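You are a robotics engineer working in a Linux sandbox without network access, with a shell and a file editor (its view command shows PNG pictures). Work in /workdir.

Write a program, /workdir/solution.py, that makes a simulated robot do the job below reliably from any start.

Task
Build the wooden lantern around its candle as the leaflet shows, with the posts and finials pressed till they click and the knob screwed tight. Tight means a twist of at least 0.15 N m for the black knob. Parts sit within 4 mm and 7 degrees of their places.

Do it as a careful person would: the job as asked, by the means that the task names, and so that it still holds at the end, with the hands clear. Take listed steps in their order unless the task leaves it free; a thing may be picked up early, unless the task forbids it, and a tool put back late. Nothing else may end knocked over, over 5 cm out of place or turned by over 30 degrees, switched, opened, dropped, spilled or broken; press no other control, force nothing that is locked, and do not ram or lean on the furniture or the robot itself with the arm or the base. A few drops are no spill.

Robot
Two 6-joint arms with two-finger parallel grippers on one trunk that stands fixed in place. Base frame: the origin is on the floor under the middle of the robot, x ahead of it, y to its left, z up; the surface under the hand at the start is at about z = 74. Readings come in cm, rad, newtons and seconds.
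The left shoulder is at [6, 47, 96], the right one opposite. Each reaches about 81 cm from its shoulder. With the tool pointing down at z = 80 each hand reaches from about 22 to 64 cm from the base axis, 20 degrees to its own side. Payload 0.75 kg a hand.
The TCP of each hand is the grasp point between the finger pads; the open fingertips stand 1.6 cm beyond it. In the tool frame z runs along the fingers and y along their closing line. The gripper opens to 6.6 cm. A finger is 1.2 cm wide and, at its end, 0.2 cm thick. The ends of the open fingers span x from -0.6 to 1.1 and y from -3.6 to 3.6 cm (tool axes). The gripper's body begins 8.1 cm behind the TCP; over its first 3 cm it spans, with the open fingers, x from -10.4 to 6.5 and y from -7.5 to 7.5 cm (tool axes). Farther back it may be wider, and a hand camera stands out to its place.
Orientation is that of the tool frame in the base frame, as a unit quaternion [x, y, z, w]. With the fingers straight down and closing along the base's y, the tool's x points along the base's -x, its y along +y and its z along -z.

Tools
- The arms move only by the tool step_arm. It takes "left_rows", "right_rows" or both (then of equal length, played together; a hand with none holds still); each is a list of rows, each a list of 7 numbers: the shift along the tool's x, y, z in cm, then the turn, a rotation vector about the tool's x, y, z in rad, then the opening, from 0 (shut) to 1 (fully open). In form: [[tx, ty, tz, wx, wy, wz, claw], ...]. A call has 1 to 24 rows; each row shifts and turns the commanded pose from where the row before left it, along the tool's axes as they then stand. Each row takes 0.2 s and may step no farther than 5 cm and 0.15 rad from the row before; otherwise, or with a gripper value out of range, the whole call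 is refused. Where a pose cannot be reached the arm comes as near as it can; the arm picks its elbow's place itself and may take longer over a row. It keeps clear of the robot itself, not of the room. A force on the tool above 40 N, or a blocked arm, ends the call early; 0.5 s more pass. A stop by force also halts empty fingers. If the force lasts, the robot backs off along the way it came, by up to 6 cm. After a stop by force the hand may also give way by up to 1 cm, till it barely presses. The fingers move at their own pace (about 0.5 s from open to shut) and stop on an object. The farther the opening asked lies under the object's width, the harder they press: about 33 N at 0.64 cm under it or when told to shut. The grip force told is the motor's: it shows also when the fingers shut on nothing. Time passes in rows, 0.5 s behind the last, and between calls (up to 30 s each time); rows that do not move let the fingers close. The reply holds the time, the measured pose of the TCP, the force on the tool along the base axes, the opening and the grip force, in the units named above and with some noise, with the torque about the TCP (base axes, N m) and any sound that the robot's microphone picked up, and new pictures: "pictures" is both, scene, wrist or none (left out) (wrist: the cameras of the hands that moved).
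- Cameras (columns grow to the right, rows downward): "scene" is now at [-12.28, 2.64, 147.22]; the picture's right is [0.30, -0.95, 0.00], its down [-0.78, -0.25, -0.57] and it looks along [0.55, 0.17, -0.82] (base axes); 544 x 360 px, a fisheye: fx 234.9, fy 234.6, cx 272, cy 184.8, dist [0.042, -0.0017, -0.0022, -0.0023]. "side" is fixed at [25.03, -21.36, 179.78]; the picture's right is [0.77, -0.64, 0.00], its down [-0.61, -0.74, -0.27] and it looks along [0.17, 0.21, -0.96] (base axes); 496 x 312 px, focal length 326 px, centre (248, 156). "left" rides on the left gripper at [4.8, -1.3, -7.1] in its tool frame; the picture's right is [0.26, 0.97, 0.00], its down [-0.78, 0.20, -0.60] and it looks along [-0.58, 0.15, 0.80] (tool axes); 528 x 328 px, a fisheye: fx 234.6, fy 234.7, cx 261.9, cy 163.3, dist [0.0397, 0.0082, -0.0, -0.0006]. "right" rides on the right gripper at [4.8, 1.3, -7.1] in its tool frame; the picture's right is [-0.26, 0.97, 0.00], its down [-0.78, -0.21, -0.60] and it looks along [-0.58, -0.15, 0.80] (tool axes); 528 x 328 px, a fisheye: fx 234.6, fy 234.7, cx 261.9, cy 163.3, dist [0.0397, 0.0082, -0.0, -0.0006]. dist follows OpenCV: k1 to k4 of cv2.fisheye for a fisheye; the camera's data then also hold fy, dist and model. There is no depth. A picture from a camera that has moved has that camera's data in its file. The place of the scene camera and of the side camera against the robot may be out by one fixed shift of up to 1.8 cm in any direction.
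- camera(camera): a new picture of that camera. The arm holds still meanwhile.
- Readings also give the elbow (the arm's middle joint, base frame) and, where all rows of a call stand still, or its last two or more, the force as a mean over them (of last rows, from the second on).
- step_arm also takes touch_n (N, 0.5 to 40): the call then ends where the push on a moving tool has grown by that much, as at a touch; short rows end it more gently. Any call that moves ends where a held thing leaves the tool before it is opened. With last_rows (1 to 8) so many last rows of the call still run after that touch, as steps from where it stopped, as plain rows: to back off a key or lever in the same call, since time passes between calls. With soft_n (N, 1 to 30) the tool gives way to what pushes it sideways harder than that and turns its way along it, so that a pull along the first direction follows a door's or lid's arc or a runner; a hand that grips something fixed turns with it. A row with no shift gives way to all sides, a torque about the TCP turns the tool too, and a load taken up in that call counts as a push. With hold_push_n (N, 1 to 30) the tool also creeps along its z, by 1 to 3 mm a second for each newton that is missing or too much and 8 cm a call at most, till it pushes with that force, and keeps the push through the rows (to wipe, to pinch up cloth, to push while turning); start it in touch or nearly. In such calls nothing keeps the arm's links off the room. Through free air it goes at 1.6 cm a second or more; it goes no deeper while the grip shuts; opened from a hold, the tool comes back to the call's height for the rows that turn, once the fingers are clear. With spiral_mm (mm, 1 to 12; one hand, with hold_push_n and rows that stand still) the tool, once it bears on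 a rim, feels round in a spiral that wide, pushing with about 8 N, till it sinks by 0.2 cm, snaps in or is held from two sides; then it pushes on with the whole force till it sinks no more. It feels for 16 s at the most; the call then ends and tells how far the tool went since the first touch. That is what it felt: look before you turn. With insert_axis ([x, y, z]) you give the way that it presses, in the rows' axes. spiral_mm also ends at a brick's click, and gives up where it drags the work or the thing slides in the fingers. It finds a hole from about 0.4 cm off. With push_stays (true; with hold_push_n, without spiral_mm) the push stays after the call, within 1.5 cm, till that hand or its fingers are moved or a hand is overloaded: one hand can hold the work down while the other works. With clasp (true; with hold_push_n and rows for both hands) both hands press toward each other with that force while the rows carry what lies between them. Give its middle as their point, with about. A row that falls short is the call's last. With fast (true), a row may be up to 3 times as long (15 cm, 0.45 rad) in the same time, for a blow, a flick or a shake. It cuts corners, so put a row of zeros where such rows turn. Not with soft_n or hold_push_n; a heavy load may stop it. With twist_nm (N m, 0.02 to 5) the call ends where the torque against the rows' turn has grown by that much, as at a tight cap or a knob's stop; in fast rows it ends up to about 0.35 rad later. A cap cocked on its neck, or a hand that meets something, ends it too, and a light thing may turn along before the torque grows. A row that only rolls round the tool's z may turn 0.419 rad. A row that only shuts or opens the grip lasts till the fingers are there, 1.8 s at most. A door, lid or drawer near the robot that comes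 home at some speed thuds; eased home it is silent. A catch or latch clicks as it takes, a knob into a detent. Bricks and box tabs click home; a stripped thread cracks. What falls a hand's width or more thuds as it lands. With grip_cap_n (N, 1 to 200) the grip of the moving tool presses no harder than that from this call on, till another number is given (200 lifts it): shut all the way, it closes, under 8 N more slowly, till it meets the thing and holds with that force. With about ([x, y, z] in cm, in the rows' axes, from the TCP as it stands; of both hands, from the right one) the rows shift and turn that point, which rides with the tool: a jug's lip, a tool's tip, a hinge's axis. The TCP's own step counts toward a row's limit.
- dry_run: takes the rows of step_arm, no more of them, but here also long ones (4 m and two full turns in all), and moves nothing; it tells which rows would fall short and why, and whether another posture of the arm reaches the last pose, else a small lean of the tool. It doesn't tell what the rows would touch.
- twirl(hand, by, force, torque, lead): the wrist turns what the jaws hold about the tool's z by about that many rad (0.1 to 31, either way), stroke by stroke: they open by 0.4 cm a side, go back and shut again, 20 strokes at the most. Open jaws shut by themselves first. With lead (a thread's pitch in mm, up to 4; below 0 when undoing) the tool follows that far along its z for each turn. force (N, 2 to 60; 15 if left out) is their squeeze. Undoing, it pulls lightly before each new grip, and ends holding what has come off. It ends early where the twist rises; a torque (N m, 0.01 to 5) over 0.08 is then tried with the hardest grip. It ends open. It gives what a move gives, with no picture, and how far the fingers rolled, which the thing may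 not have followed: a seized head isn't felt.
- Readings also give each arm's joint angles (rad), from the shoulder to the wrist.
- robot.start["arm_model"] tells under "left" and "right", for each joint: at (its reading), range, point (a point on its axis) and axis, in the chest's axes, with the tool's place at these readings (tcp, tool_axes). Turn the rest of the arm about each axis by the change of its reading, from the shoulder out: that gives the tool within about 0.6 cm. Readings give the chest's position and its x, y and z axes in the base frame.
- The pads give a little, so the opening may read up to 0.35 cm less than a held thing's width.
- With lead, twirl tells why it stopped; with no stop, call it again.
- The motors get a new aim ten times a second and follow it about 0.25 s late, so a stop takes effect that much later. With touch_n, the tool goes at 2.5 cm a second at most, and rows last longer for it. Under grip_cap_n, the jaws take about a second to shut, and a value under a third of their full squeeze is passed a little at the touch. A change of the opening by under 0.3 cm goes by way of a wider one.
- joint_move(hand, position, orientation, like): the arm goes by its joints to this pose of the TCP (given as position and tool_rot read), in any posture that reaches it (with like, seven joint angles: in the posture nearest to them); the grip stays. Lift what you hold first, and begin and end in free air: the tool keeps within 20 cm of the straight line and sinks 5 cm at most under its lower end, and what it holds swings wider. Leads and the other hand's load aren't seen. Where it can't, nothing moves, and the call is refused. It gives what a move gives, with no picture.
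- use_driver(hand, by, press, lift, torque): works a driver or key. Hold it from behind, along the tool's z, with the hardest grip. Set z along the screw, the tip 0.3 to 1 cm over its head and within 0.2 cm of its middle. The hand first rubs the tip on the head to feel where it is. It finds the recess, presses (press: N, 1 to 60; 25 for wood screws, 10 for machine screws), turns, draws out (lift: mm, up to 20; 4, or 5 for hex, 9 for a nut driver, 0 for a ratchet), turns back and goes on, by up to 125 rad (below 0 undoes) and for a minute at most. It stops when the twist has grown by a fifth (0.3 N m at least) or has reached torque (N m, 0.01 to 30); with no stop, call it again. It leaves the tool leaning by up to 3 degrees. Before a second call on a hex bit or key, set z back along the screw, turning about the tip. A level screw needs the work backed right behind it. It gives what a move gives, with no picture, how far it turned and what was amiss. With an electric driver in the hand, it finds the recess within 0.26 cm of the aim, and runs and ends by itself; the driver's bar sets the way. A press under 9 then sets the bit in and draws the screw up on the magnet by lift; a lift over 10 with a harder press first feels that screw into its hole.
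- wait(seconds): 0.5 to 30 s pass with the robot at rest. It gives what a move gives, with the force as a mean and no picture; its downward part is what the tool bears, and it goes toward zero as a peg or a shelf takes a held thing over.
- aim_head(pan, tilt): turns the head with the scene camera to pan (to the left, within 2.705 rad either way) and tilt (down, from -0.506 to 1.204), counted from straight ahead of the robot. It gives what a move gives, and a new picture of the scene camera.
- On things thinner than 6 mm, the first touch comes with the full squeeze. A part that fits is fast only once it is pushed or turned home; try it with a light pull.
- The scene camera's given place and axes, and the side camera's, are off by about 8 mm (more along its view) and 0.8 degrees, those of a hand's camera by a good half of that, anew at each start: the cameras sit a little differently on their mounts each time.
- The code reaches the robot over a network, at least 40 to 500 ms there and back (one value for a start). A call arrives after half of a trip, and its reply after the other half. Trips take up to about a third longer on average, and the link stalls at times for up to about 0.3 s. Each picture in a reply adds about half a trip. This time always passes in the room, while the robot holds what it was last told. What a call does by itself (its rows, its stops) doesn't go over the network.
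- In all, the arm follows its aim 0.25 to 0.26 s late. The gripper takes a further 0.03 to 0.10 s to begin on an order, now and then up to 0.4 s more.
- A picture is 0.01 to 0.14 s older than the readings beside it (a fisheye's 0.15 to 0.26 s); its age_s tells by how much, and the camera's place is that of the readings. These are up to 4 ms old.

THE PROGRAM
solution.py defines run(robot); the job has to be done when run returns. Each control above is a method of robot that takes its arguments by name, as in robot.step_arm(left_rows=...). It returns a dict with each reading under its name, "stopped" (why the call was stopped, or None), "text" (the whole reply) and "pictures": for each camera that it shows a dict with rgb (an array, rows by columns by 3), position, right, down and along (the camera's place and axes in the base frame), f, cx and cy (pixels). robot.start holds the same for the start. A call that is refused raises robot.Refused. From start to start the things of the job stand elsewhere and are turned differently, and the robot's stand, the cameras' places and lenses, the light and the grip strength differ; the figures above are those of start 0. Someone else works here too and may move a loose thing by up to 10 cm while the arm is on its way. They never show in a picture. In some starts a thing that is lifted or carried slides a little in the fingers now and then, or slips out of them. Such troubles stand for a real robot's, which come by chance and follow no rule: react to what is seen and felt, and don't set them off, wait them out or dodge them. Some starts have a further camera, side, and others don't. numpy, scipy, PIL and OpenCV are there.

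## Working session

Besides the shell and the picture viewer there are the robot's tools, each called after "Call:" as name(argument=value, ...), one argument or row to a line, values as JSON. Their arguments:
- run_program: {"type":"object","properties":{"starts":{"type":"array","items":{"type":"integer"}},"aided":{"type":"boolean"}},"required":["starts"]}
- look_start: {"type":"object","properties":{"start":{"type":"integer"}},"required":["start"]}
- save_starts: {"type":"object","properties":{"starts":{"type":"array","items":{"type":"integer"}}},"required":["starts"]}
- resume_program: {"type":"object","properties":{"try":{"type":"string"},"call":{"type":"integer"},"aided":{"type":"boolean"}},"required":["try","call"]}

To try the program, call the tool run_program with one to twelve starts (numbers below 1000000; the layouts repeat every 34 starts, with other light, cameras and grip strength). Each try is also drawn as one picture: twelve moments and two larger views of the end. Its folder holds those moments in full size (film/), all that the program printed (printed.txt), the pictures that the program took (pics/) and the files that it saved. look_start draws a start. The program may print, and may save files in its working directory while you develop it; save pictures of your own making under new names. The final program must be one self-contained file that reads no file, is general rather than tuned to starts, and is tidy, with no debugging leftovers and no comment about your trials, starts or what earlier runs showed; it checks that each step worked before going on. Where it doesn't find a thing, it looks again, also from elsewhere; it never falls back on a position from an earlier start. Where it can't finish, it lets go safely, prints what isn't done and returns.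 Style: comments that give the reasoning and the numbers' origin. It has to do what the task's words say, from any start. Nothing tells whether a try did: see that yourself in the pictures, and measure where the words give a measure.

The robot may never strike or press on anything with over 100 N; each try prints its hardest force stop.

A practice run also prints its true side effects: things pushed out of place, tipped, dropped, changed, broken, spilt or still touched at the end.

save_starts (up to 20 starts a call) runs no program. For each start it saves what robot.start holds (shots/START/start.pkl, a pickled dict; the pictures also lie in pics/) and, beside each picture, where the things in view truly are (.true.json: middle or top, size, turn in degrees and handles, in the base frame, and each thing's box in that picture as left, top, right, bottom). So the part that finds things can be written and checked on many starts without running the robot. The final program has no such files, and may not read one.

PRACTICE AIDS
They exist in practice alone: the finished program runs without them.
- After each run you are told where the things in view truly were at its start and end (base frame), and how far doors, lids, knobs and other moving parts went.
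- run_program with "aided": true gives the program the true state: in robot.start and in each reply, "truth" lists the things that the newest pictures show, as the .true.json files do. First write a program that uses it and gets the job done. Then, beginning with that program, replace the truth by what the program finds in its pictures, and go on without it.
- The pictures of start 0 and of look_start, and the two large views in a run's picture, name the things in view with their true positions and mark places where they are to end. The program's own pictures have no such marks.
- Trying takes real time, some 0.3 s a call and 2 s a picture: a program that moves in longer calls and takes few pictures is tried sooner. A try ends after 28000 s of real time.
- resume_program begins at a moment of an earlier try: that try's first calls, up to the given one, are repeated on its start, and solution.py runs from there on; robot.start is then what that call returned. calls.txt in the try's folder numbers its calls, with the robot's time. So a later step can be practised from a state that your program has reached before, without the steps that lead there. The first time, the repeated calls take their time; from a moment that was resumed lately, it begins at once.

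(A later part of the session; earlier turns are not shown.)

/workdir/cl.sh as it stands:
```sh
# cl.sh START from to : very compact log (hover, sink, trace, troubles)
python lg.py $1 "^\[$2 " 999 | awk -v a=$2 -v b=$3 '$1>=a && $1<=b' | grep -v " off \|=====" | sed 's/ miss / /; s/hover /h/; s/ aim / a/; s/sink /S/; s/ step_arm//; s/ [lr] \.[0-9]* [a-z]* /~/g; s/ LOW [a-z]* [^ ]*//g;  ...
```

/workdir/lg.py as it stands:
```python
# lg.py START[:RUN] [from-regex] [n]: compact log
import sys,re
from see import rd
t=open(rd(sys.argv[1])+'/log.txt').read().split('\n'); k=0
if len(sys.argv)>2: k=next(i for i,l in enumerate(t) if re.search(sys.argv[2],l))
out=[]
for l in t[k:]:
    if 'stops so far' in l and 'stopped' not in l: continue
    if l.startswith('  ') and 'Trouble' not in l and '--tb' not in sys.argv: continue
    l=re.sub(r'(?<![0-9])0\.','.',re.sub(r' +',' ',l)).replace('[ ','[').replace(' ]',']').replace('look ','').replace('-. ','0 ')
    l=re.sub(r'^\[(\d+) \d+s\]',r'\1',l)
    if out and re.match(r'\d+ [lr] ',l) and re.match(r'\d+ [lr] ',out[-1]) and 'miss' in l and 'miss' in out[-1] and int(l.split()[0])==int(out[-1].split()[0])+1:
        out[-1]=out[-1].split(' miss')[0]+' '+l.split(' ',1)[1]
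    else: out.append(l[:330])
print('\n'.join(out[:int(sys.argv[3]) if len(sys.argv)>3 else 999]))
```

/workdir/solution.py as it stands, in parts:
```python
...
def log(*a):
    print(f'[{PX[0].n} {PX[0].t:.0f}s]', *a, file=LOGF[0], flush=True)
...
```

```bash
cd /workdir; cat src/b_shapes.py src/e_room.py; cat harness.py; cat opt.py; cat rp.py
```

```text
# ---------------------------------------------------------------- shapes

GREEN, BROWN, CREAM, WHITE, BLACK, GREY = range(6)


class Shape:
    """A thing as boxes, upright cylinders and balls, with sample points on its edges.

    An edge point is a row of: place, direction of the edge, the normals of the two faces that
    meet there, colour, and the length of edge that it stands for.
    """

    def __init__(self, colour, spacing):
        self.colour, self.spacing = colour, spacing
        self.boxes, self.cylinders, self.balls = [], [], []
        self.edges = np.zeros((0, 14))

    def _points(self, place, along, face1, face2, colour, length):
        rows = np.zeros((len(place), 14))
        rows[:, :3], rows[:, 3:6], rows[:, 6:9], rows[:, 9:12] = place, along, face1, face2
        rows[:, 12], rows[:, 13] = self.colour if colour is None else colour, length / len(place)
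        return rows

    def line(self, a, b, face1, face2, colour=None):
        a, b = np.array(a, float), np.array(b, float)
        count = max(2, round(norm(b - a) / self.spacing))
        place = a + np.outer((np.arange(count) + 0.8) / (count + 0.6), b - a)   # keeps off the corners
        self.edges = np.vstack([self.edges, self._points(place, unit(b - a), face1, face2, colour, norm(b - a))])
        return self

    def rectangle(self, x, y, z, wide, deep, facing, inward=False, colour=None):
        """The rim of a level face that looks up (1) or down (-1); inward makes it a hole's rim."""
        for side, along, half, length in ((0, 1, wide / 2, deep / 2), (1, 0, deep / 2, wide / 2)):
            for out in (np.eye(3)[side], -np.eye(3)[side]):
                middle, reach = np.array([x, y, z]) + out * half, np.eye(3)[along] * length
                self.line(middle - reach, middle + reach, UP * facing, -out if inward else out, colour)
        return self

    def ring(self, x, y, z, radius, facing, inward=False, colour=None):
        count = max(10, round(2 * np.pi * radius / self.spacing))
        angle = np.arange(count) * 2 * np.pi / count
        out = np.c_[np.cos(angle), np.sin(angle), np.zeros(count)]
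        rows = self._points([x, y, z] + radius * out, cross(UP, out), UP * facing, -out if inward else out,
                            colour, 2 * np.pi * radius)
        self.edges = np.vstack([self.edges, rows])
        return self

    def solid(self, x, y, low, high, wide, deep):
        self.boxes.append((np.array([x, y, (low + high) / 2]), np.array([wide, deep, high - low]) / 2))
        return self

    def box(self, x, y, low, high, wide, deep, ends=(-1, 1), colour=None):
        for facing in ends:
            self.rectangle(x, y, high if facing > 0 else low, wide, deep, facing, colour=colour)
        for i, j in itertools.product((-1, 1), repeat=2):
            corner = x + i * wide / 2, y + j * deep / 2
            self.line((*corner, low), (*corner, high), (i, 0, 0), (0, j, 0), colour)
        return self.solid(x, y, low, high, wide, deep)

    def cylinder(self, x, y, low, high, radius, ends=(-1, 1), colour=None):
        for facing in ends:
            self.ring(x, y, high if facing > 0 else low, radius, facing, colour=colour)
        self.cylinders.append((x, y, low, high, radius, colour))
        return self

    def ball(self, z, radius, half_height, cut=np.inf):
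        """A ball that may be squashed, or cut flat this far above and below its middle."""
        self.balls.append((np.array([0, 0, z]), np.array([radius, radius, half_height]), cut))
        return self

    def done(self):
        """Works out the boxes round all solids, and the ball round those."""
        self.blocks = (self.boxes + [(middle, np.minimum(half, [np.inf, np.inf, cut])) for middle, half, cut in self.balls]
                       + [(np.array([x, y, (low + high) / 2]), np.array([r, r, (high - low) / 2]))
                          for x, y, low, high, r, _ in self.cylinders])
        self.rounding = [0.0] * len(self.boxes) + [half[0] for _, half in self.blocks[len(self.boxes):]]
        extremes = np.array([*self.edges[:, :3], *(middle + sign * half for middle, half in self.blocks for sign in (-1, 1))])
        low, high = extremes.min(0), extremes.max(0)
        self.middle, self.half = (low + high) / 2, (high - low) / 2
        self.radius, self.height = norm(self.half), high[2]
        return self

    def outline(self, eye):
        """The edge points that face the eye, with the outlines of the round solids."""
        view = eye - self.edges[:, :3]
        found = [self.edges[((view * self.edges[:, 6:9]).sum(1) > 0) | ((view * self.edges[:, 9:12]).sum(1) > 0)]]
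        for x, y, low, high, radius, colour in self.cylinders:
            towards = eye[:2] - [x, y]
            count = max(1, round((high - low) / self.spacing))
            heights = np.outer(low + (high - low) * (np.arange(count) + 0.5) / count, UP)
            for sign in (-1, 1) if norm(towards) > 1.5 * radius else ():
                angle = np.arctan2(towards[1], towards[0]) + sign * np.arccos(radius / norm(towards))
                out, view = np.array([np.cos(angle), np.sin(angle), 0]), np.array([*unit(towards), 0])
                found.append(self._points([x, y, 0] + radius * out + heights, UP, out + view, out - view,
                                          colour, high - low))
        for middle, half, cut in self.balls:
            view = (eye - middle) / half
            first = unit(cross(view, np.array([0.6, 0.8, 0])))
            second, angle = cross(unit(view), first), np.arange(32)[:, None] * np.pi / 16
            out = first * np.cos(angle) + second * np.sin(angle)
            place = view / (view @ view) + np.sqrt(max(1 - 1 / (view @ view), 0)) * out
            found.append(self._points(middle + place * half, unit(cross(view, out) * half), out + unit(view),
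                                      out - unit(view), None, 2 * np.pi * half[0])[abs(place * half)[:, 2] < cut])
        return np.vstack(found)

    def hides(self, points, eye):
        """Which of the points have one of the solids between them and the eye."""
        skin = 0.02   # a point on a solid's own surface must not count as behind it
        ray = eye - points + 1e-9
        hidden = np.zeros(len(points), bool)

        def slabs(start, way, half):
            a, b = (-half - start) / way, (half - start) / way
            return np.minimum(a, b).max(1), np.maximum(a, b).min(1)

        def sphere(start, way):
            a, b = (way * way).sum(1), (start * way).sum(1)
            root = np.sqrt(np.maximum(b * b - a * ((start * start).sum(1) - 1), 0))
            return (-b - root) / a, (-b + root) / a

        spans = [slabs(points - middle, ray, half - skin) for middle, half in self.boxes]
        # A cylinder is a ball without end that is cut flat.
        rods = [((x, y, (low + high) / 2), np.array([r, r, np.inf]), (high - low) / 2) for x, y, low, high, r, _ in self.cylinders]
        for middle, half, cut in self.balls + rods:
            a = sphere((points - middle) / (half - skin), ray / (half - skin))
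            b = slabs(points[:, 2:] - middle[2], ray[:, 2:], cut - skin)
            spans.append((np.maximum(a[0], b[0]), np.minimum(a[1], b[1])))
        for enter, leave in spans:
            hidden |= (leave > np.maximum(enter, 0)) & (enter < 1)
        return hidden


# The kit's sizes, measured from close pictures of its parts. Each part's origin is the middle of
# its underside.
BASE_TOP = 2.0
CORNERS = [(5.0 * i, 5.0 * j) for i, j in ((1, 1), (-1, 1), (-1, -1), (1, -1))]
TENON, POST_TOP = 1.1, 14.12
PANEL_HEIGHT = 12.8
ROOF_TOP, SCREW_TOP = 1.42, 7.7
ROOF_PINS = [(1.045 * x, 1.045 * y) for x, y in CORNERS]
BLOCK_HEIGHT = 1.2
BLOCK_WIDTHS = {'large block': 5.8, 'medium block': 4.5, 'small block': 3.2}
TRAY_FLOOR, TRAY_RIM, TRAY_SIZE = 0.5, 1.5, (32.0, 28.0)
LEAFLET_LEAN = 0.41
RACK_PLACES, POST_ROW, PANEL_ROW = (-4.6, 0.6, 5.8, 11.0), -6.95, 6.05   # along and across the left tray


def kit_shapes():
    shapes = {}
    base = shapes['base'] = Shape(BROWN, 0.5).box(0, 0, 0.25, BASE_TOP, 14.5, 14.5)
    base.cylinder(0, 0, BASE_TOP, BASE_TOP + 0.7, 0.33, (1,), CREAM)
    for x, y in CORNERS:
        base.rectangle(x, y, BASE_TOP, 1.2, 1.2, 1, inward=True)
    shapes['dish'] = Shape(BROWN, 0.4).cylinder(0, 0, 0, 1.5, 2.9).ring(0, 0, 1.5, 2.3, 1, inward=True)
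    shapes['candle'] = Shape(CREAM, 0.5).cylinder(0, 0, 0, 7.0, 2.19).solid(0, 0, 7.0, 8.9, 0.8, 0.8)
    post = shapes['post'] = Shape(GREY, 0.6).box(0, 0, TENON, POST_TOP, 2.0, 2.0).solid(0, 0, 0, TENON, 1.1, 1.1)
    post.cylinder(0, 0, POST_TOP, 15.0, 0.33, (1,), CREAM)
    shapes['panel'] = Shape(BROWN, 0.7).box(0, 0, 0, PANEL_HEIGHT, 8.6, 0.5)
    roof = shapes['roof'] = Shape(GREY, 0.5).box(0, 0, 0, ROOF_TOP, 13.25, 13.25)
    roof.box(0, 0, ROOF_TOP, 4.8, 1.15, 1.15, (1,), CREAM).cylinder(0, 0, 4.8, SCREW_TOP, 0.36, (1,))
    for x, y in ROOF_PINS:
        roof.cylinder(x, y, ROOF_TOP, ROOF_TOP + 0.7, 0.3, (1,), CREAM)
    for name, wide in BLOCK_WIDTHS.items():
        block = shapes[name] = Shape(BROWN, 0.35).box(0, 0, 0, BLOCK_HEIGHT, wide, wide)
        block.rectangle(0, 0, BLOCK_HEIGHT, 1.3, 1.3, 1, inward=True)
    bead = shapes['bead'] = Shape(GREY, 0.2).ball(0.9, 1.24, 1.24, cut=0.9)
    bead.ring(0, 0, 0, 0.835, -1).ring(0, 0, 1.8, 0.835, 1).ring(0, 0, 1.8, 0.44, 1, inward=True)
    knob = shapes['knob'] = Shape(BLACK, 0.3).cylinder(0, 0, 0, 0.9, 1.08, (-1,))
    knob.cylinder(0, 0, 0.9, 1.86, 1.48, (-1,)).ball(1.86, 1.48, 1.24)
    shapes['finial'] = Shape(BLACK, 0.2).cylinder(0, 0, 0, 0.95, 0.83, (-1,)).ball(0.95, 0.83, 0.85)
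    long, wide = TRAY_SIZE
    tray = shapes['tray'] = Shape(GREEN, 1.0).rectangle(0, 0, 0, long - 0.25, wide - 0.25, -1)
    tray.rectangle(0, 0, TRAY_RIM - 0.15, long - 0.1, wide - 0.1, 1)   # the rim is rounded
    tray.solid(0, 0, 0, TRAY_FLOOR, long - 0.3, wide - 0.3)
    for sign in (-1, 1):
        tray.solid(sign * (long / 2 - 0.3), 0, 0, TRAY_RIM - 0.15, 0.35, wide - 0.25)
        tray.solid(0, sign * (wide / 2 - 0.3), 0, TRAY_RIM - 0.15, long - 0.25, 0.35)
    rack = shapes['rack'] = Shape(CREAM, 0.8).box(3.2, POST_ROW, TRAY_FLOOR, TRAY_FLOOR + TENON, 20.0, 3.4, (1,))
    for x in RACK_PLACES:
        rack.solid(x - 0.65, PANEL_ROW, TRAY_FLOOR, 1.7, 0.6, 7.2).solid(x + 0.65, PANEL_ROW, TRAY_FLOOR, 1.7, 0.6, 7.2)
    shapes['leaflet'] = Shape(CREAM, 1.5).box(0, 0, 0, 29.7, 0.3, 42.0)
    # The robot's own stand, with the margin at which the arms refuse to go nearer.
    shapes['stand'] = Shape(BLACK, 1.0).solid(-6, 0, 0, 85.0, 50, 130)
    shapes['wall'] = Shape(GREY, 1.0).solid(0, -5, 0, 100, 200, 10)
    shapes['sticks'] = Shape(CREAM, 0.8).box(10, 5, TRAY_FLOOR, 1.7, 0.8, 10, (1,)).box(4, 5, TRAY_FLOOR, 1.7, 0.8, 10, (1,))
    # The gripper behind its fingers, within the span that the task gives: the rail, the bracket,
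    # the camera and the wrist.
    shapes['gripper'] = (Shape(BLACK, 1.0).solid(0.25, 0, -11.1, -8.1, 7.5, 15.0).solid(-6.9, 0, -14.0, -8.1, 7.0, 6.0)
                         .solid(5.0, 0, -11.0, -6.2, 3.0, 5.0).solid(0, 0, -23.0, -11.1, 7.0, 7.0))
    shapes['fingers'] = Shape(BLACK, 1.0).solid(0.6, 0, -8.1, 1.6, 5.0, 13.0)
    shapes['forearm'] = Shape(BLACK, 1.0).solid(0, 0, -3.0, FOREARM, 7.0, 7.0)
    return {name: shape.done() for name, shape in shapes.items()}


SHAPES = kit_shapes()

# A finger in the tool frame, measured from the hand cameras' pictures, with y counted outward from
# its inner face. Its tip, knuckle, bulge and root are each given as z, both ends in x, and thickness.
FINGER = [(1.6, -0.18, 0.78, 0.21), (-3.4, -1.4, 1.9, 3.0), (-4.7, -1.7, 2.95, 3.9), (-7.0, -2.0, 3.2, 4.2)]
TIP = np.array([0.3, 0.0, 1.6])


def finger_corners(gap, side):
    return [np.array([(x, side * (gap / 2 + y), z) for x in (back, front) for y in (0, thick)])
            for z, back, front, thick in FINGER]


def finger_section(z):
    """A finger's ends in x and its thickness at this z."""
    sections = np.array(FINGER)[::-1]
    return [np.interp(z, sections[:, 0], sections[:, k]) for k in (1, 2, 3)]


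def finger_bodies(gap):
    """Both fingers as stacks of boxes, for what they hide."""
    shape = Shape(BLACK, 1.0)
    for side, (low, high) in itertools.product((-1, 1), itertools.pairwise((-8.1, -4.7, -2.8, -1.2, 0.3, 1.6))):
        back, front, thick = finger_section((low + high) / 2)
        shape.solid((back + front) / 2, side * (gap + thick) / 2, low, high, front - back, thick)
    return shape.done()


def finger_shape(gap):
    """The edges that both fingertips show against the background: outer, inner and the very end."""
    shape = Shape(BLACK, 0.25)
    for side in (-1, 1):
        tip, inward = finger_corners(gap, side)[0], (0, -side, 0)
        shape.line(tip[3], tip[3] + [0.648, 1.17 * side, -3.0], (0.98, 0, 0.2), (0, 0.93 * side, 0.37))
        shape.line(tip[0], tip[0] + [-1.026, 0.264 * side, -3.0], (-0.95, 0, 0.3), inward)
        shape.line(tip[0], tip[2], UP, inward)
    return shape.done()


# ---------------------------------------------------------------- keeping clear

def skin(shape, spacing):
    """Points all over a shape's surface."""
    found = []
    for (middle, half), rounded in zip(shape.blocks, shape.rounding):
        grid = np.stack(np.meshgrid(*(np.linspace(-1, 1, int(2 * h / spacing) + 2) for h in half)), -1).reshape(-1, 3)
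        grid = grid[abs(grid).max(1) > 0.999]
        if rounded:
            grid[:, :2] *= (abs(grid[:, :2]).max(1) / (norm(grid[:, :2]) + 1e-9))[:, None]
        found.append(middle + grid * half)
    return np.vstack(found)


def bulk(gap, load=None):
    """The hand, with its load as a shape and a pose in the tool frame, as balls: rows of x, y, z and radius."""
    points = []
    for z in (1.6, 1.1, 0.5, -0.3, -1.2, -2.3, -3.4, -4.7, -5.9, -7.0):
        back, front, thick = finger_section(z)
        points += [(x, side * (gap / 2 + y), z, 0) for side in (-1, 1)
                   for x in (back, (back + front) / 2, front) for y in (0, thick / 2, thick)]
    balls = [points, np.pad(GRIPPER_SKIN, ((0, 0), (0, 1)), constant_values=0.6)]
    if load is not None:
        shape, T = load
        balls.append(np.pad(carry(T, skin(shape, np.clip(shape.radius / 4, 0.6, 1.6))), ((0, 0), (0, 1))))
    return np.vstack(balls)


GRIPPER_SKIN = skin(SHAPES['gripper'], 2.4)


class Room:
    """The table and what stands on it, as boxes with rounded upright edges."""
    FAR = 5.0   # gaps wider than this are not told apart

    def __init__(self, placed):
        blocks = [(T[:3, :3], carry(T, middle), half, rounded) for shape, T in placed
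                  for (middle, half), rounded in zip(shape.blocks, shape.rounding)]
        self.axes, self.middles, halves, self.rounding = map(np.array, zip(*blocks))
        self.cores = halves - np.outer(self.rounding, [1, 1, 0])
        self.extents = (abs(self.axes) @ halves[..., None])[..., 0] + self.FAR

    def gap(self, T, balls, upward=1.0):
        """The least gap round the balls at pose T. Gaps above a thing count upward times their size."""
        points, radii = carry(T, balls[:, :3]), balls[:, 3]
        near = ((self.middles + self.extents > points.min(0)) & (self.middles - self.extents < points.max(0))).all(1)
        out = abs((points - self.middles[near, None]) @ self.axes[near]) - self.cores[near, None]
        x, y = out[..., 0], out[..., 1]
        side = np.hypot(np.maximum(x, 0), np.maximum(y, 0)) + np.minimum(np.maximum(x, y), 0) - self.rounding[near, None]
        gaps = np.maximum(side - radii, (out[..., 2] - radii) * upward)
        return min(gaps.min(initial=self.FAR), (points[:, 2] - radii - TABLE).min() * upward)


def apart(T0, T1):
    """How far the hand's outermost parts, some 25 cm round the TCP, move between two poses."""
    step = step_to(T1, T0)
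    return np.hypot(norm(step[:3]), 25 * norm(step[3:]))


class Router:
    """Finds a way through the room for one hand, as straight runs of its joints."""

    def __init__(self, hand, room, balls):
        self.hand, self.room, self.balls = hand, room, balls

    def gap(self, q):
        T, points, _ = linkage(self.hand.side, q)
        forearm = np.c_[np.linspace(points[2], points[3], 8), np.full(8, 4.0)]
        return min(self.room.gap(self.hand.pose(q), self.balls), self.room.gap(pose(), forearm))

    def length(self, q0, q1):
        poses = [linkage(self.hand.side, q)[0] for q in np.linspace(q0, q1, 4)]
        return sum(apart(a, b) for a, b in zip(poses, poses[1:])) + 1e-3

    def run(self, q0, q1, least):
        """Rows from q0 to q1, slow at both ends and near things, and their cost; None if the gap is too small."""
        length, done, cost, rows, gap = self.length(q0, q1), 0.0, 0.0, [], self.gap(q0)
        while done < length:
            step = min(np.clip(0.9 * gap, 0.7, 3.2), 0.6 + 0.7 * done, 0.25 + 0.5 * (length - done))
            done = min(done + step, length)
            rows.append(q0 + (q1 - q0) * done / length)
            gap = self.gap(rows[-1])
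            if gap < least:
                return None, np.inf
            cost += step * (1 + 3 * max(3.0 - gap, 0) ** 2)   # soft joints sway by a centimetre or two
        return rows, cost

    def lifted(self, q, height):
        """The posture raised by this height, and drawn in where the arm is too short for that."""
        T = shifted(linkage(self.hand.side, q)[0], height * UP)
        wrist = T[:3, 3] - T[:3, 2] * HAND_LENGTH - SHOULDER[self.hand.side]
        too_far = norm(wrist[:2]) - np.sqrt(max(57.5 ** 2 - wrist[2] ** 2, 0))
        return joints_for(self.hand.side, shifted(T, -max(too_far, 0) * unit(wrist * [1, 1, 0])))

    def way(self, q0, q1):
        least = min(0.8, self.gap(q0) - 0.25, self.gap(q1) - 0.25)
        stops = [q0, q1] + [self.lifted(q, height) for q in (q0, q1) for height in (3, 7, 12, 18, 25)]
        stops.append(self.lifted((q0 + q1) / 2, 20))
        chance, runs = np.random.default_rng(0), {}
        for _ in range(6):
            stops = stops[:2] + [q for q in stops[2:] if np.isfinite(strain(q)) and self.gap(q) > least]
            poses = [linkage(self.hand.side, q)[0] for q in stops]
            costs = np.array([[runs[a.tobytes(), b.tobytes()][1] if (a.tobytes(), b.tobytes()) in runs
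                               else max(apart(Ta, Tb), 25 * abs(a - b)[5]) for b, Tb in zip(stops, poses)]
                              for a, Ta in zip(stops, poses)])
            while True:   # only the runs of the cheapest way are tried out, till one holds no surprise
                total, before = dijkstra(costs + 8, indices=0, return_predecessors=True)
                if not np.isfinite(total[1]):
                    break
                legs = [(before[1], 1)]
                while legs[0][0]:
                    legs.insert(0, (before[legs[0][0]], legs[0][0]))
                keys = [(stops[i].tobytes(), stops[j].tobytes()) for i, j in legs]
                if all(key in runs for key in keys):
                    return [q for key in keys for q in runs[key][0]]
                for (i, j), key in zip(legs, keys):
                    if key not in runs:
                        runs[key] = self.run(stops[i], stops[j], least)
                        costs[i, j] = runs[key][1]
            stops += [self.lifted(q + chance.normal(0, [0.15, 0.15, 0.2, 0.2, 0.3, 0.6]), chance.uniform(0, 15))
                      for q in (q0, q1) for _ in range(10)]
        raise Trouble(f'the {self.hand.side} hand has no clear way')
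# ================= development harness (not part of the final program)
import pickle, time, traceback, os, sys
np.set_printoptions(precision=2, suppress=True, linewidth=200, legacy='1.25')
OPT = {}
exec(open('/workdir/opt.py').read())
class Proxy:
    def __init__(s, robot, n=0):
        s.r, s.start, s.n, s.f, s.t = robot, robot.start, n, open('log.pkl', 'wb'), 0
        s.Refused = robot.Refused; s.keep('start', {}, robot.start)
    def keep(s, name, k, r):
        if name != 'camera' and time.time() - OPT.get('t0', time.time()) > 60 * (OPT.get('minutes', 999) + 6): raise SystemExit('time')
        r = dict(r); r['pictures'] = {c: {a: b for a, b in p.items() if a != 'rgb'} for c, p in r.get('pictures', {}).items()}
        ex = {h: (H.command.copy(), H.way.copy(), H.learnt.copy(), H.held and H.held.kind) for h, H in B[0].bench.hands.items()} if B else None
        pickle.dump((name, k, r, ex), s.f); s.f.flush()
    def __getattr__(s, name):
        def call(**k):
            r = getattr(s.r, name)(**k); s.n += 1; s.keep(name, k, r); s.t = r.get('time', s.t)
            ex = [l for l in r['text'].split('\n') if l and not l.startswith(('time', 'left_', 'right_', 'chest', 'head pan')) and 'joints allow' not in l and 'stops so far' not in l]
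            if ex and name != 'camera': log('   !', name, ex)
            return r
        return call
B, PX, LOGF, NPIC = [], [], [], [0]
def log(*a):
    print(f'[{PX[0].n} {PX[0].t:.0f}s]', *a, file=LOGF[0], flush=True)
class Pk(pickle.Pickler):
    def persistent_id(s, o):
        if isinstance(o, Proxy): return ('robot', 0)
        if isinstance(o, type) and globals().get(o.__name__) is o and o.__module__ == Builder.__module__: return ('class', o.__name__)
        if isinstance(o, Shape):
            for k, v in SHAPES.items():
                if v is o: return ('shape', k)
class Un(pickle.Unpickler):
    def persistent_load(s, p): return PX[0] if p[0] == 'robot' else globals()[p[1]] if p[0] == 'class' else SHAPES[p[1]]
def hook(cls, name, before=None, after=None):
    if not hasattr(cls, name): return
    old = getattr(cls, name)
    def new(*a, **k):
        if before: before(*a, **k)
        r = old(*a, **k)
        if after: after(r, *a, **k)
        return r
    setattr(cls, name, new)
def checkpoint(b, name, *a):
    log('=====', name, 'cpu %.0f' % time.process_time(), 'min %.0f' % ((time.time() - OPT.get('t0', 0)) / 60))
    if name != 'end' and time.time() - OPT.get('t0', time.time()) > 60 * OPT.get('minutes', 999): raise SystemExit('time')
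    if OPT.get('head') and len(b.todo) in OPT['head'] and b.todo[0] != 'survey': b.bench.look_with_head(); log('head')
    with open(f'cp{PX[0].n}.pkl', 'wb') as f: Pk(f).dump(b)
def ints(v): return ','.join('%d' % round(x) for x in v)
def miss(part):
    m = step_to(part.pose(), OPT['seat'].over(part, 0))
    return 'miss %s/%s' % (ints(m[:3] * 100), ints(m[3:] * 1000)) if norm(m[:2]) < 3 else ''
def looked(p, bench, hand, *a, **k):
    S = p.sights; NPIC[0] += 1; dots = []
    for s in S.values():
        if s.count and hasattr(s, 'spots'):
            g = s.hit & (abs(((s.found - s.spots) * s.across).sum(1)) < 1.1) if hasattr(s, 'found') and len(s.found) == len(s.spots) else np.zeros(s.count, bool)
            dots.append(np.c_[s.spots, g].astype(np.float32))
    pickle.dump((PX[0].n, hand.side, np.vstack(dots) if dots else np.zeros((0, 3)), np.packbits(p.free)), DOTS); DOTS.flush()
    held = [h.held for h in bench.hands.values() if h.held]; f = OPT.get('focus')
    t = lambda x: '%s %.2f/%d' % (x.kind[:4], S[x].share, S[x].worth.sum())
    s = ''
    if held and OPT.get('seat'):
        s = miss(held[0])
        s += ' in %s' % ints((bench.world.x[held[0].unknowns] * [100, 100, 100, 1000, 1000, 1000])[[0, 2, 4]])
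    elif f in S and OPT.get('plan') and hand is OPT['plan'].hand and f.parent is OPT['par']:
        s = 'off %s' % (inverse(OPT['plan'].grasp()) @ hand.pose())[:3, 3]
    log('look', hand.side[0], '%.2f' % agreement(S.values()), t(f) if f in S else '', s, *['LOW ' + t(x) for x in S if x is not f and x.kind not in ('tray','sticks','rack') and S[x].worth.sum() > 15 and S[x].share < .25 and hasattr(S[x], 'found')])
def transferring(b, plan):
    seat = plan.seat
    OPT.update(focus=plan.part, seat=seat, plan=plan, par=plan.part.parent); T = plan.goal @ plan.hold
    log('plan', plan.part.kind, plan.hand.side, 'cost %.1f' % OPT['cost'], 'tilt %.1f' % plan.grip.tilt, 'open %.1f' % plan.openings[0], 'lean %.2f' % plan.lean[1, 2], plan.part.pose()[:3, 3], '->', plan.goal[:3, 3], 'q', plan.hand.posture(plan.grasp())[1:], plan.hand.posture(T)[1:])
hook(Builder, "step", lambda b, *a: checkpoint(b, *a)); hook(Bench, 'look', None, looked); hook(Fitter, 'watch', transferring)
hook(Fitter, 'confirm', None, lambda r, f, h, p: log('left', p.kind, miss(p)))
_T = Trouble.__init__
def _ti(s, *a): _T(s, *a); s.at = PX[0].n
_A = Builder.attempt
def _att(b, action, *a):
    def act(*a):
        try: action(*a)
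        except Trouble as t:
            log(' X ', action.__name__, repr(t), '<', ' '.join(f.name for f in traceback.extract_tb(t.__traceback__)[1:] if f.name not in ('new', 'act'))); raise
    return _A(b, act, *a)
Builder.attempt = _att
hook(Hand, 'sink', None, lambda r, h, d, *a, **k: log('sink %.2f up %.2f' % (d, r), miss(h.held) if h.held else ''))
hook(Hand, 'hover', None, lambda r, h, T, n: log('hover' + '!' * (not r), n, miss(h.held), 'aim', ints((T @ h.held.local() - OPT['seat'].pose())[:2, 3] * 100)) if h.held else 0)
hook(World, 'trace', None, lambda r, w, p, t, s: log('trace', t.kind, '%.2f' % r[0], ints((np.array(r[1]) - w.x[t.unknowns]) * [100, 100, 100, 1000, 1000, 1000])))
hook(Hand, 'wiggle', None, lambda r, h, *a: log('wiggle up %.2f' % r, miss(h.held)))
hook(Fitter, 'feel', lambda f, h, s: OPT.update(nom=h.held.nominal), lambda r, f, h, s: log('felt', (h.held.nominal - OPT['nom'])[:3, 3]))
hook(Bench, 'find_again', None, lambda r, b, t: log('again', t.kind, t.pose()[:3, 3], yaw_of(t.pose())))
hook(Hand, 'press', None, lambda r, h, f, *a, **k: log('press', f, 'z %.2f' % h.pose()[2, 3], 'gap', h.gap))
hook(Hand, 'open', None, lambda r, h, g, squeeze=200: g == 0 and log('shut', h.gap, squeeze))
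hook(Hand, 'roll', None, lambda r, h, a, free=True: log('roll %.2f twist %.2f lag %.0f' % (a, h.twist, 1000 * (h.command[5] - h.q[5])), 'base yaw %.3f' % yaw_of(B[0].bench.base.pose())))
hook(Fitter, 'centre', None, lambda r, f, p, hold, n: log('centred', n, 'height %.2f' % p.seat.height(p.part), 'off', (shifted(hold, p.part.pose()[:3, 3]) - p.hand.pose())[:3, 3]))
hook(Finder, 'find', None, lambda r, f, kinds, *a, **k: log('found', len(r), 'of', len(kinds), [(t.kind[:3], *t.pose()[:2, 3].round(1)) for t in r]))
hook(Planner, 'cheapest', None, lambda r, *a: OPT.update(cost=r[0]))
def run(robot):
    global DOTS
    LOGF.append(open('log.txt', 'w')); DOTS = open('dots.pkl', 'wb'); cp = OPT.get('resume')
    PX.append(Proxy(robot, int(cp.split('cp')[-1][:-4]) if cp else 0))
    B.append(Un(open(cp, 'rb')).load() if cp else Builder(PX[0])); b = B[0]
    if 'steps' in OPT: b.todo = b.todo[:OPT['steps']]
    if 'patch' in OPT: OPT['patch'](b)
    OPT['t0'] = time.time(); OPT['skipped'] = []
    try:
        b.build()
        while OPT.get('skip') and len(b.todo) > 1 and b.todo[0] not in ('survey', 'base'):
            OPT['skipped'].append(b.todo.pop(0)); b.build()
    except BaseException as e:
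        log(traceback.format_exc()); print('FAILED', b.todo[:1], repr(e))
    checkpoint(b, "end"); print('calls', PX[0].n, 'pics', NPIC[0], 'cpu %.0f' % time.process_time(), 'left', len(b.todo), 'skipped', OPT['skipped'])
OPT.update(minutes=108, skip=True)
# replay of a recorded run through the present code: replay('42', from_cp, to_call) -> builder, {call: picture}
import build,sys,time,pickle,os,glob,traceback,types
from see import rd,pics
from PIL import Image
src=build.source()+'\n'+open('/workdir/harness.py').read().replace("exec(open('/workdir/opt.py').read())","")
exec(compile(src,'/workdir/lib_rp','exec')); open('/workdir/lib_rp','w').write(src)
class Done(BaseException): pass
class Replay:
    class Refused(Exception): pass
    def __init__(s,d,n,to):
        s.L,s.n0,s.P=pics(d); s.n=n; s.to=to; s.start=s.get(n)
    def get(s,n):
        r=dict(s.L[n-s.n0][2]); r['pictures']={c:{**p,'rgb':np.array(Image.open(s.P[n][c]).convert('RGB'))} for c,p in r['pictures'].items()}; return r
    def __getattr__(s,name):
        def call(**k):
            s.n+=1
            if s.n>s.to or s.n-s.n0>=len(s.L): raise Done('end')
            if s.L[s.n-s.n0][0]!=name: raise Done(f'diverged at {s.n}: {name} / {s.L[s.n-s.n0][0]}')
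            return s.get(s.n)
        return call
def load(a,n,to=10**9):
    global DOTS
    d=rd(a); os.makedirs('/tmp/rp',exist_ok=True); os.chdir('/tmp/rp'); LOGF[:]=[open('log.txt','w')]; DOTS=open('dots.pkl','wb'); B[:]=[]
    PX[:]=[Proxy(Replay(d,n,to),n)]; B.append(Un(open(f'{d}/cp{n}.pkl','rb')).load()); return B[0]
SEEN={}
def keep(p,bench,hand,*a,**k): p.poses={t:t.pose() for t in bench.world.things}; p.hand=hand.pose(); p.rgb=PX[0].r.get(PX[0].n)['pictures'][hand.side]['rgb']; SEEN[PX[0].n]=p
hook(Bench,'look',None,keep)
def replay(a,n,to=10**9):
    b=load(a,n,to); SEEN.clear()
    try: b.build()
    except (Done,Trouble) as e: print('stopped',PX[0].n,repr(e))
    os.chdir('/workdir'); return b,dict(SEEN)
```

```bash
cd /workdir; export OMP_NUM_THREADS=1 OPENBLAS_NUM_THREADS=1; cat u63.py; python u63.py 023 finial | head -70; cat see.py
```

```text
import sys,re,glob,collections,numpy as np
from see import *
rows=[]
for d in sorted(sum((glob.glob(f'runs/{r}_start*') for r in sys.argv[1].split(',')),[])):
    cur=None; L=stream(d+'/log.pkl')
    for l in open(d+'/log.txt'):
        m=re.match(r'\[(\d+) (\d+)s\] (.*)',l)
        if not m: continue
        n,t=int(m[1]),m[3].strip(); w=t.split()
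        if w[0]=='plan': cur=dict(s=d[-2:],n=n,kind=w[1],side=w[w.index('cost')-1],tilt=w[w.index('tilt')+1],z=float(re.search(r'\[(.*?)\]',t)[1].split()[2]),gap=None,off=None)
        elif cur and w[0]=='shut' and cur['gap'] is None: cur['gap']=w[1]; cur['k']=n
        elif cur and w[0]=='look' and ' in ' in t and cur['gap']:
            if cur['kind']==sys.argv[2] and cur['z']<80:
                k=cur['k']; r=L[k][2]; j=k-1
                while L[j][0]=='camera': j-=1
                s=cur['side']; dp=np.subtract(r[s+'_position'],L[j][2][s+'_position'])
                i=[int(v) for v in re.search(r' in ([-0-9,]+)',t)[1].split(',')]
                rows.append((i[1],'%s:%d %s t%s z%.1f off %s gap %s F %.0f in %s dz %.2f'%(cur['s'],k,s[0],cur['tilt'],cur['z'],cur['off'],cur['gap'],r[s+'_finger_force'],i,dp[2])))
            cur=None
        elif cur and w[0]=='look' and ' off ' in t and cur['gap'] is None: cur['off']=' '.join(t.split('off')[1].split(']')[0].split())
rows.sort(); print(len(rows)); print('\n'.join(r[1].replace('0.','.') for r in rows[:14]+rows[14::3]))
57
85:941 r t.2 z74.5 off [-.04 .12 .07 gap 1.63 F 22 in [-9, -82, 18] dz -.08
84:854 r t-.6 z74.0 off [-.16 .02 -.81 gap 1.64 F 28 in [6, -64, 4] dz -.32
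91:875 r t-.6 z74.5 off [-.08 -.05 -. gap 1.64 F 34 in [22, -50, 5] dz -.09
83:943 l t-.2 z74.5 off [.02 .04 . gap 1.65 F 27 in [9, -35, 58] dz -.11
86:834 r t-.5 z74.0 off [-.12 -.07 .1 gap 1.66 F 28 in [26, -35, 22] dz -.01
83:1024 r t.1 z74.5 off [-.08 .06 -.08 gap 1.69 F 27 in [12, -32, 54] dz -.17
82:1060 r t-.2 z74.5 off [-.04 -.04 .06 gap 1.68 F 22 in [7, -28, 19] dz -.11
85:1183 r t.0 z74.0 off [ .06 .14 -. gap 1.7 F 22 in [9, -24, 47] dz -.02
84:906 r t.2 z74.0 off [ .04 -.04 .06 gap 1.66 F 28 in [-4, -9, 5] dz -.04
80:1012 r t.4 z74.5 off [.06 .04 .06 gap 1.66 F 33 in [-10, -8, 4] dz -.11
80:951 l t-.2 z74.0 off [-.03 .04 -.07 gap 1.67 F 33 in [-4, -7, 1] dz .06
81:953 r t-.1 z74.0 off [-.06 -.01 -.02 gap 1.7 F 33 in [-1, -7, 7] dz -.09
83:993 r t.4 z74.0 off [ .01 .07 -.04 gap 1.65 F 27 in [-9, -7, 3] dz -.14
85:884 l t-.6 z74.0 off [-.03 .02 .03 gap 1.68 F 22 in [2, -7, -2] dz -.03
88:898 r t.1 z74.5 off [ .11 -.1 -.06 gap 1.72 F 33 in [-6, -7, 3] dz -.05
85:913 r t.4 z74.5 off [ .04 -.03 -.05 gap 1.67 F 22 in [-4, -6, 3] dz -.01
91:1060 r t.3 z74.5 off [.04 .08 .03 gap 1.7 F 32 in [-6, -6, 2] dz .04
84:880 r t-.4 z74.0 off [-.07 .04 .04 gap 1.62 F 28 in [0, -5, -1] dz .07
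86:910 r t.1 z74.5 off [.06 .02 .05 gap 1.65 F 28 in [3, -5, 6] dz -.06
83:1055 r t-.1 z74.0 off [-.1 -.04 -.01 gap 1.72 F 27 in [-1, -4, 5] dz -.04
89:888 r t.2 z74.0 off [ .09 -.04 -.09 gap 1.7 F 32 in [0, -4, 4] dz .01
91:96 l t.0 z74.0 off [ .02 -.05 .11 gap 1.67 F 33 in [0, -4, 5] dz -.10
82:85 l t-.2 z74.0 off [ .03 -.14 -.18 gap 1.69 F 22 in [0, -3, 2] dz .08
80:985 r t-.5 z74.5 off [-.06 -.04 .05 gap 1.71 F 33 in [6, -2, 1] dz .09
89:864 r t-.5 z74.0 off [-.06 -.01 -.11 gap 1.64 F 33 in [-2, -2, 0] dz -.03
91:850 l t-.1 z74.0 off [ .07 -.01 -.04 gap 1.66 F 33 in [2, -2, 4] dz .05
86:883 r t.2 z74.5 off [-. .05 -.03 gap 1.67 F 28 in [2, -1, 2] dz -.07
88:845 r t-.5 z74.0 off [-.02 -.06 .11 gap 1.65 F 32 in [5, 0, 0] dz -.01
87:44 l t.4 z74.0 off [-.01 -.06 .03 gap 1.64 F 33 in [12, 1, 4] dz .04
# see.py START[:RUN] call call ... [--raw] [--crop=x0,y0,x1,y1] [--sc=2] [--cols=2]: pictures with the fitted edges
import sys,pickle,glob,os,cv2,numpy as np
from PIL import Image
from tools import sheet
def rd(a):
    s,_,n=a.partition(':'); return sorted(glob.glob(f'/workdir/runs/{"%03d"%int(n) if n else "*"}_start{s}'))[-1]
def stream(f):
    f=open(f,'rb'); out=[]
    while True:
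        try: out.append(pickle.load(f))
        except Exception: return out
def first(d): return int(open(d+'/log.txt').readline()[1:].split()[0])
def pics(d):
    L=stream(d+'/log.pkl'); n0=first(d); out={}
    for c in('left','right','scene','side'):
        F=sorted(glob.glob(f'{d}/pics/*_{c}.png'),key=lambda f:int(os.path.basename(f).split('_')[0])); use=[k for k,e in enumerate(L) if c in e[2]['pictures']]
        for k,f in zip(use[::-1],F[::-1]): out.setdefault(n0+k,{})[c]=f
    return L,n0,out
if __name__=='__main__':
    o=dict(a[2:].partition('=')[::2] for a in sys.argv if a.startswith('--')); A=[a for a in sys.argv[1:] if not a.startswith('--')]
    ims=[]; lab=[]; sc=float(o.get('sc',1.5))
    for a in A:
        if a[0]=='s' or a is A[0]: d=rd(a.lstrip('s')); L,n0,P=pics(d); D={e[0]:e for e in stream(d+'/dots.pkl')}; continue
        n=int(a); f=list(P[n].values())[0]; im=np.array(Image.open(f).convert('RGB')); h,w=im.shape[:2]
        if 'gamma' in o: im=(255*(im/255)**float(o['gamma'])).astype(np.uint8)
        im=cv2.resize(im,None,fx=sc,fy=sc,interpolation=cv2.INTER_CUBIC)
        if n in D and 'raw' not in o:
            free=np.unpackbits(D[n][3])[:h*w].reshape(h,w); cs,_=cv2.findContours(cv2.resize(free,None,fx=sc,fy=sc,interpolation=0),cv2.RETR_LIST,cv2.CHAIN_APPROX_SIMPLE); cv2.drawContours(im,cs,-1,(90,90,255),1)
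            for u,v,g in D[n][2]: cv2.circle(im,(int(((u+.5)*sc-.5)*16),int(((v+.5)*sc-.5)*16)),14,(0,255,255) if g else (255,0,0),-1,cv2.LINE_AA,4)
        if 'crop' in o: x0,y0,x1,y1=(int(float(v)*sc) for v in o['crop'].split(',')); im=im[y0:y1,x0:x1]
        ims.append(im); lab.append(n)
    sheet(ims,int(o.get('cols',2)),'/workdir/v/a.png',1,lab)
```

```bash
cd /workdir; export OMP_NUM_THREADS=1 OPENBLAS_NUM_THREADS=1; sh cl.sh 85 934 946 | cut -c1-170; sh cl.sh 91 868 880 | cut -c1-170; sh cl.sh 83 936 948 | cut -c1-170
```

```text
Traceback (most recent call last):
  File "/workdir/lg.py", line 5, in <module>
    if len(sys.argv)>2: k=next(i for i,l in enumerate(t) if re.search(sys.argv[2],l))
                          ~~~~^^^^^^^^^^^^^^^^^^^^^^^^^^^^^^^^^^^^^^^^^^^^^^^^^^^^^^^
StopIteration
Traceback (most recent call last):
  File "/workdir/lg.py", line 5, in <module>
    if len(sys.argv)>2: k=next(i for i,l in enumerate(t) if re.search(sys.argv[2],l))
                          ~~~~^^^^^^^^^^^^^^^^^^^^^^^^^^^^^^^^^^^^^^^^^^^^^^^^^^^^^^^
StopIteration
Traceback (most recent call last):
  File "/workdir/lg.py", line 5, in <module>
    if len(sys.argv)>2: k=next(i for i,l in enumerate(t) if re.search(sys.argv[2],l))
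                          ~~~~^^^^^^^^^^^^^^^^^^^^^^^^^^^^^^^^^^^^^^^^^^^^^^^^^^^^^^^
StopIteration
```

```bash
cd /workdir; cat cl.sh; cat > ln.sh <<'E'
# ln.sh START[:RUN] a b : log lines with call numbers a..b
d=$(python -c "from see import rd; print(rd('$1'))"); awk -v a=$2 -v b=$3 '{n=substr($1,2)+0; if ($1 ~ /^\[/ && n>=a && n<=b) print}' $d/log.txt | sed 's/ [0-9]*s\]/]/; s/  */ /g; s/0\././g' | cut -c1-${4:-150}
E
sh ln.sh 85 934 946; sh ln.sh 91 868 880; sh ln.sh 83 936 948
```

```text
# cl.sh START from to : very compact log (hover, sink, trace, troubles)
python lg.py $1 "^\[$2 " 999 | awk -v a=$2 -v b=$3 '$1>=a && $1<=b' | grep -v " off \|=====" | sed 's/ miss / /; s/hover /h/; s/ aim / a/; s/sink /S/; s/ step_arm//; s/ [lr] \.[0-9]* [a-z]* /~/g; s/ LOW [a-z]* [^ ]*//g; s/ in [-0-9,]*$//; s/trace /T/' | cut -c1-${4:-70} | tr '\n' '|'; echo
[935] look r .94 fini .95/19 off [ .09 .14 -11.12]
[938] look r .77 fini .95/32 off [ .02 .23 -2.33]
[940] look r .85 fini .85/38 off [-.04 .12 .07]
[941] shut 1.63 200
[943] trace finial .98 -10,0,-81,0,15,0
[943] look r .97 fini .90/10 in -9,-82,18
[946] look r .84 fini 1.00/10 miss -39,11,211/2,6,0 in -11,-81,16
[869] look r .81 fini .93/13 off [ -.08 -.04 -1.91]
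[872] look r .79 fini .68/28 off [-.05 .2 -2.4 ]
[874] look r .70 fini .62/32 off [-.08 -.05 -. ]
[875] shut 1.64 200
[877] trace finial 1.00 17,1,-38,0,0,0
[877] look r .97 fini 1.00/16 in 22,-50,5
[937] look l .98 fini 1.00/15 off [ .02 -.02 -11.01]
[940] look l .78 fini .56/28 off [ .03 -.11 -2.25]
[942] trace base .70 -3,2,0,0,1,-1
[942] look l .72 fini .60/29 off [.02 .04 . ]
[943] shut 1.65 200
[945] trace finial .91 10,-1,-26,0,56,0
[945] look l .90 fini .93/14 in 9,-35,58
[948] look l .79 fini .86/14 miss -11,-13,194/3,0,0 in 10,-38,55
```

```bash
cd /workdir; export OMP_NUM_THREADS=1; python see.py s85 940 943 s91 874 877 s83 942 945 s80 1011 1014 --raw --crop=190,70,370,210 --sc=3 --cols=4 --gamma=0.6
```

```text
(no output)
```

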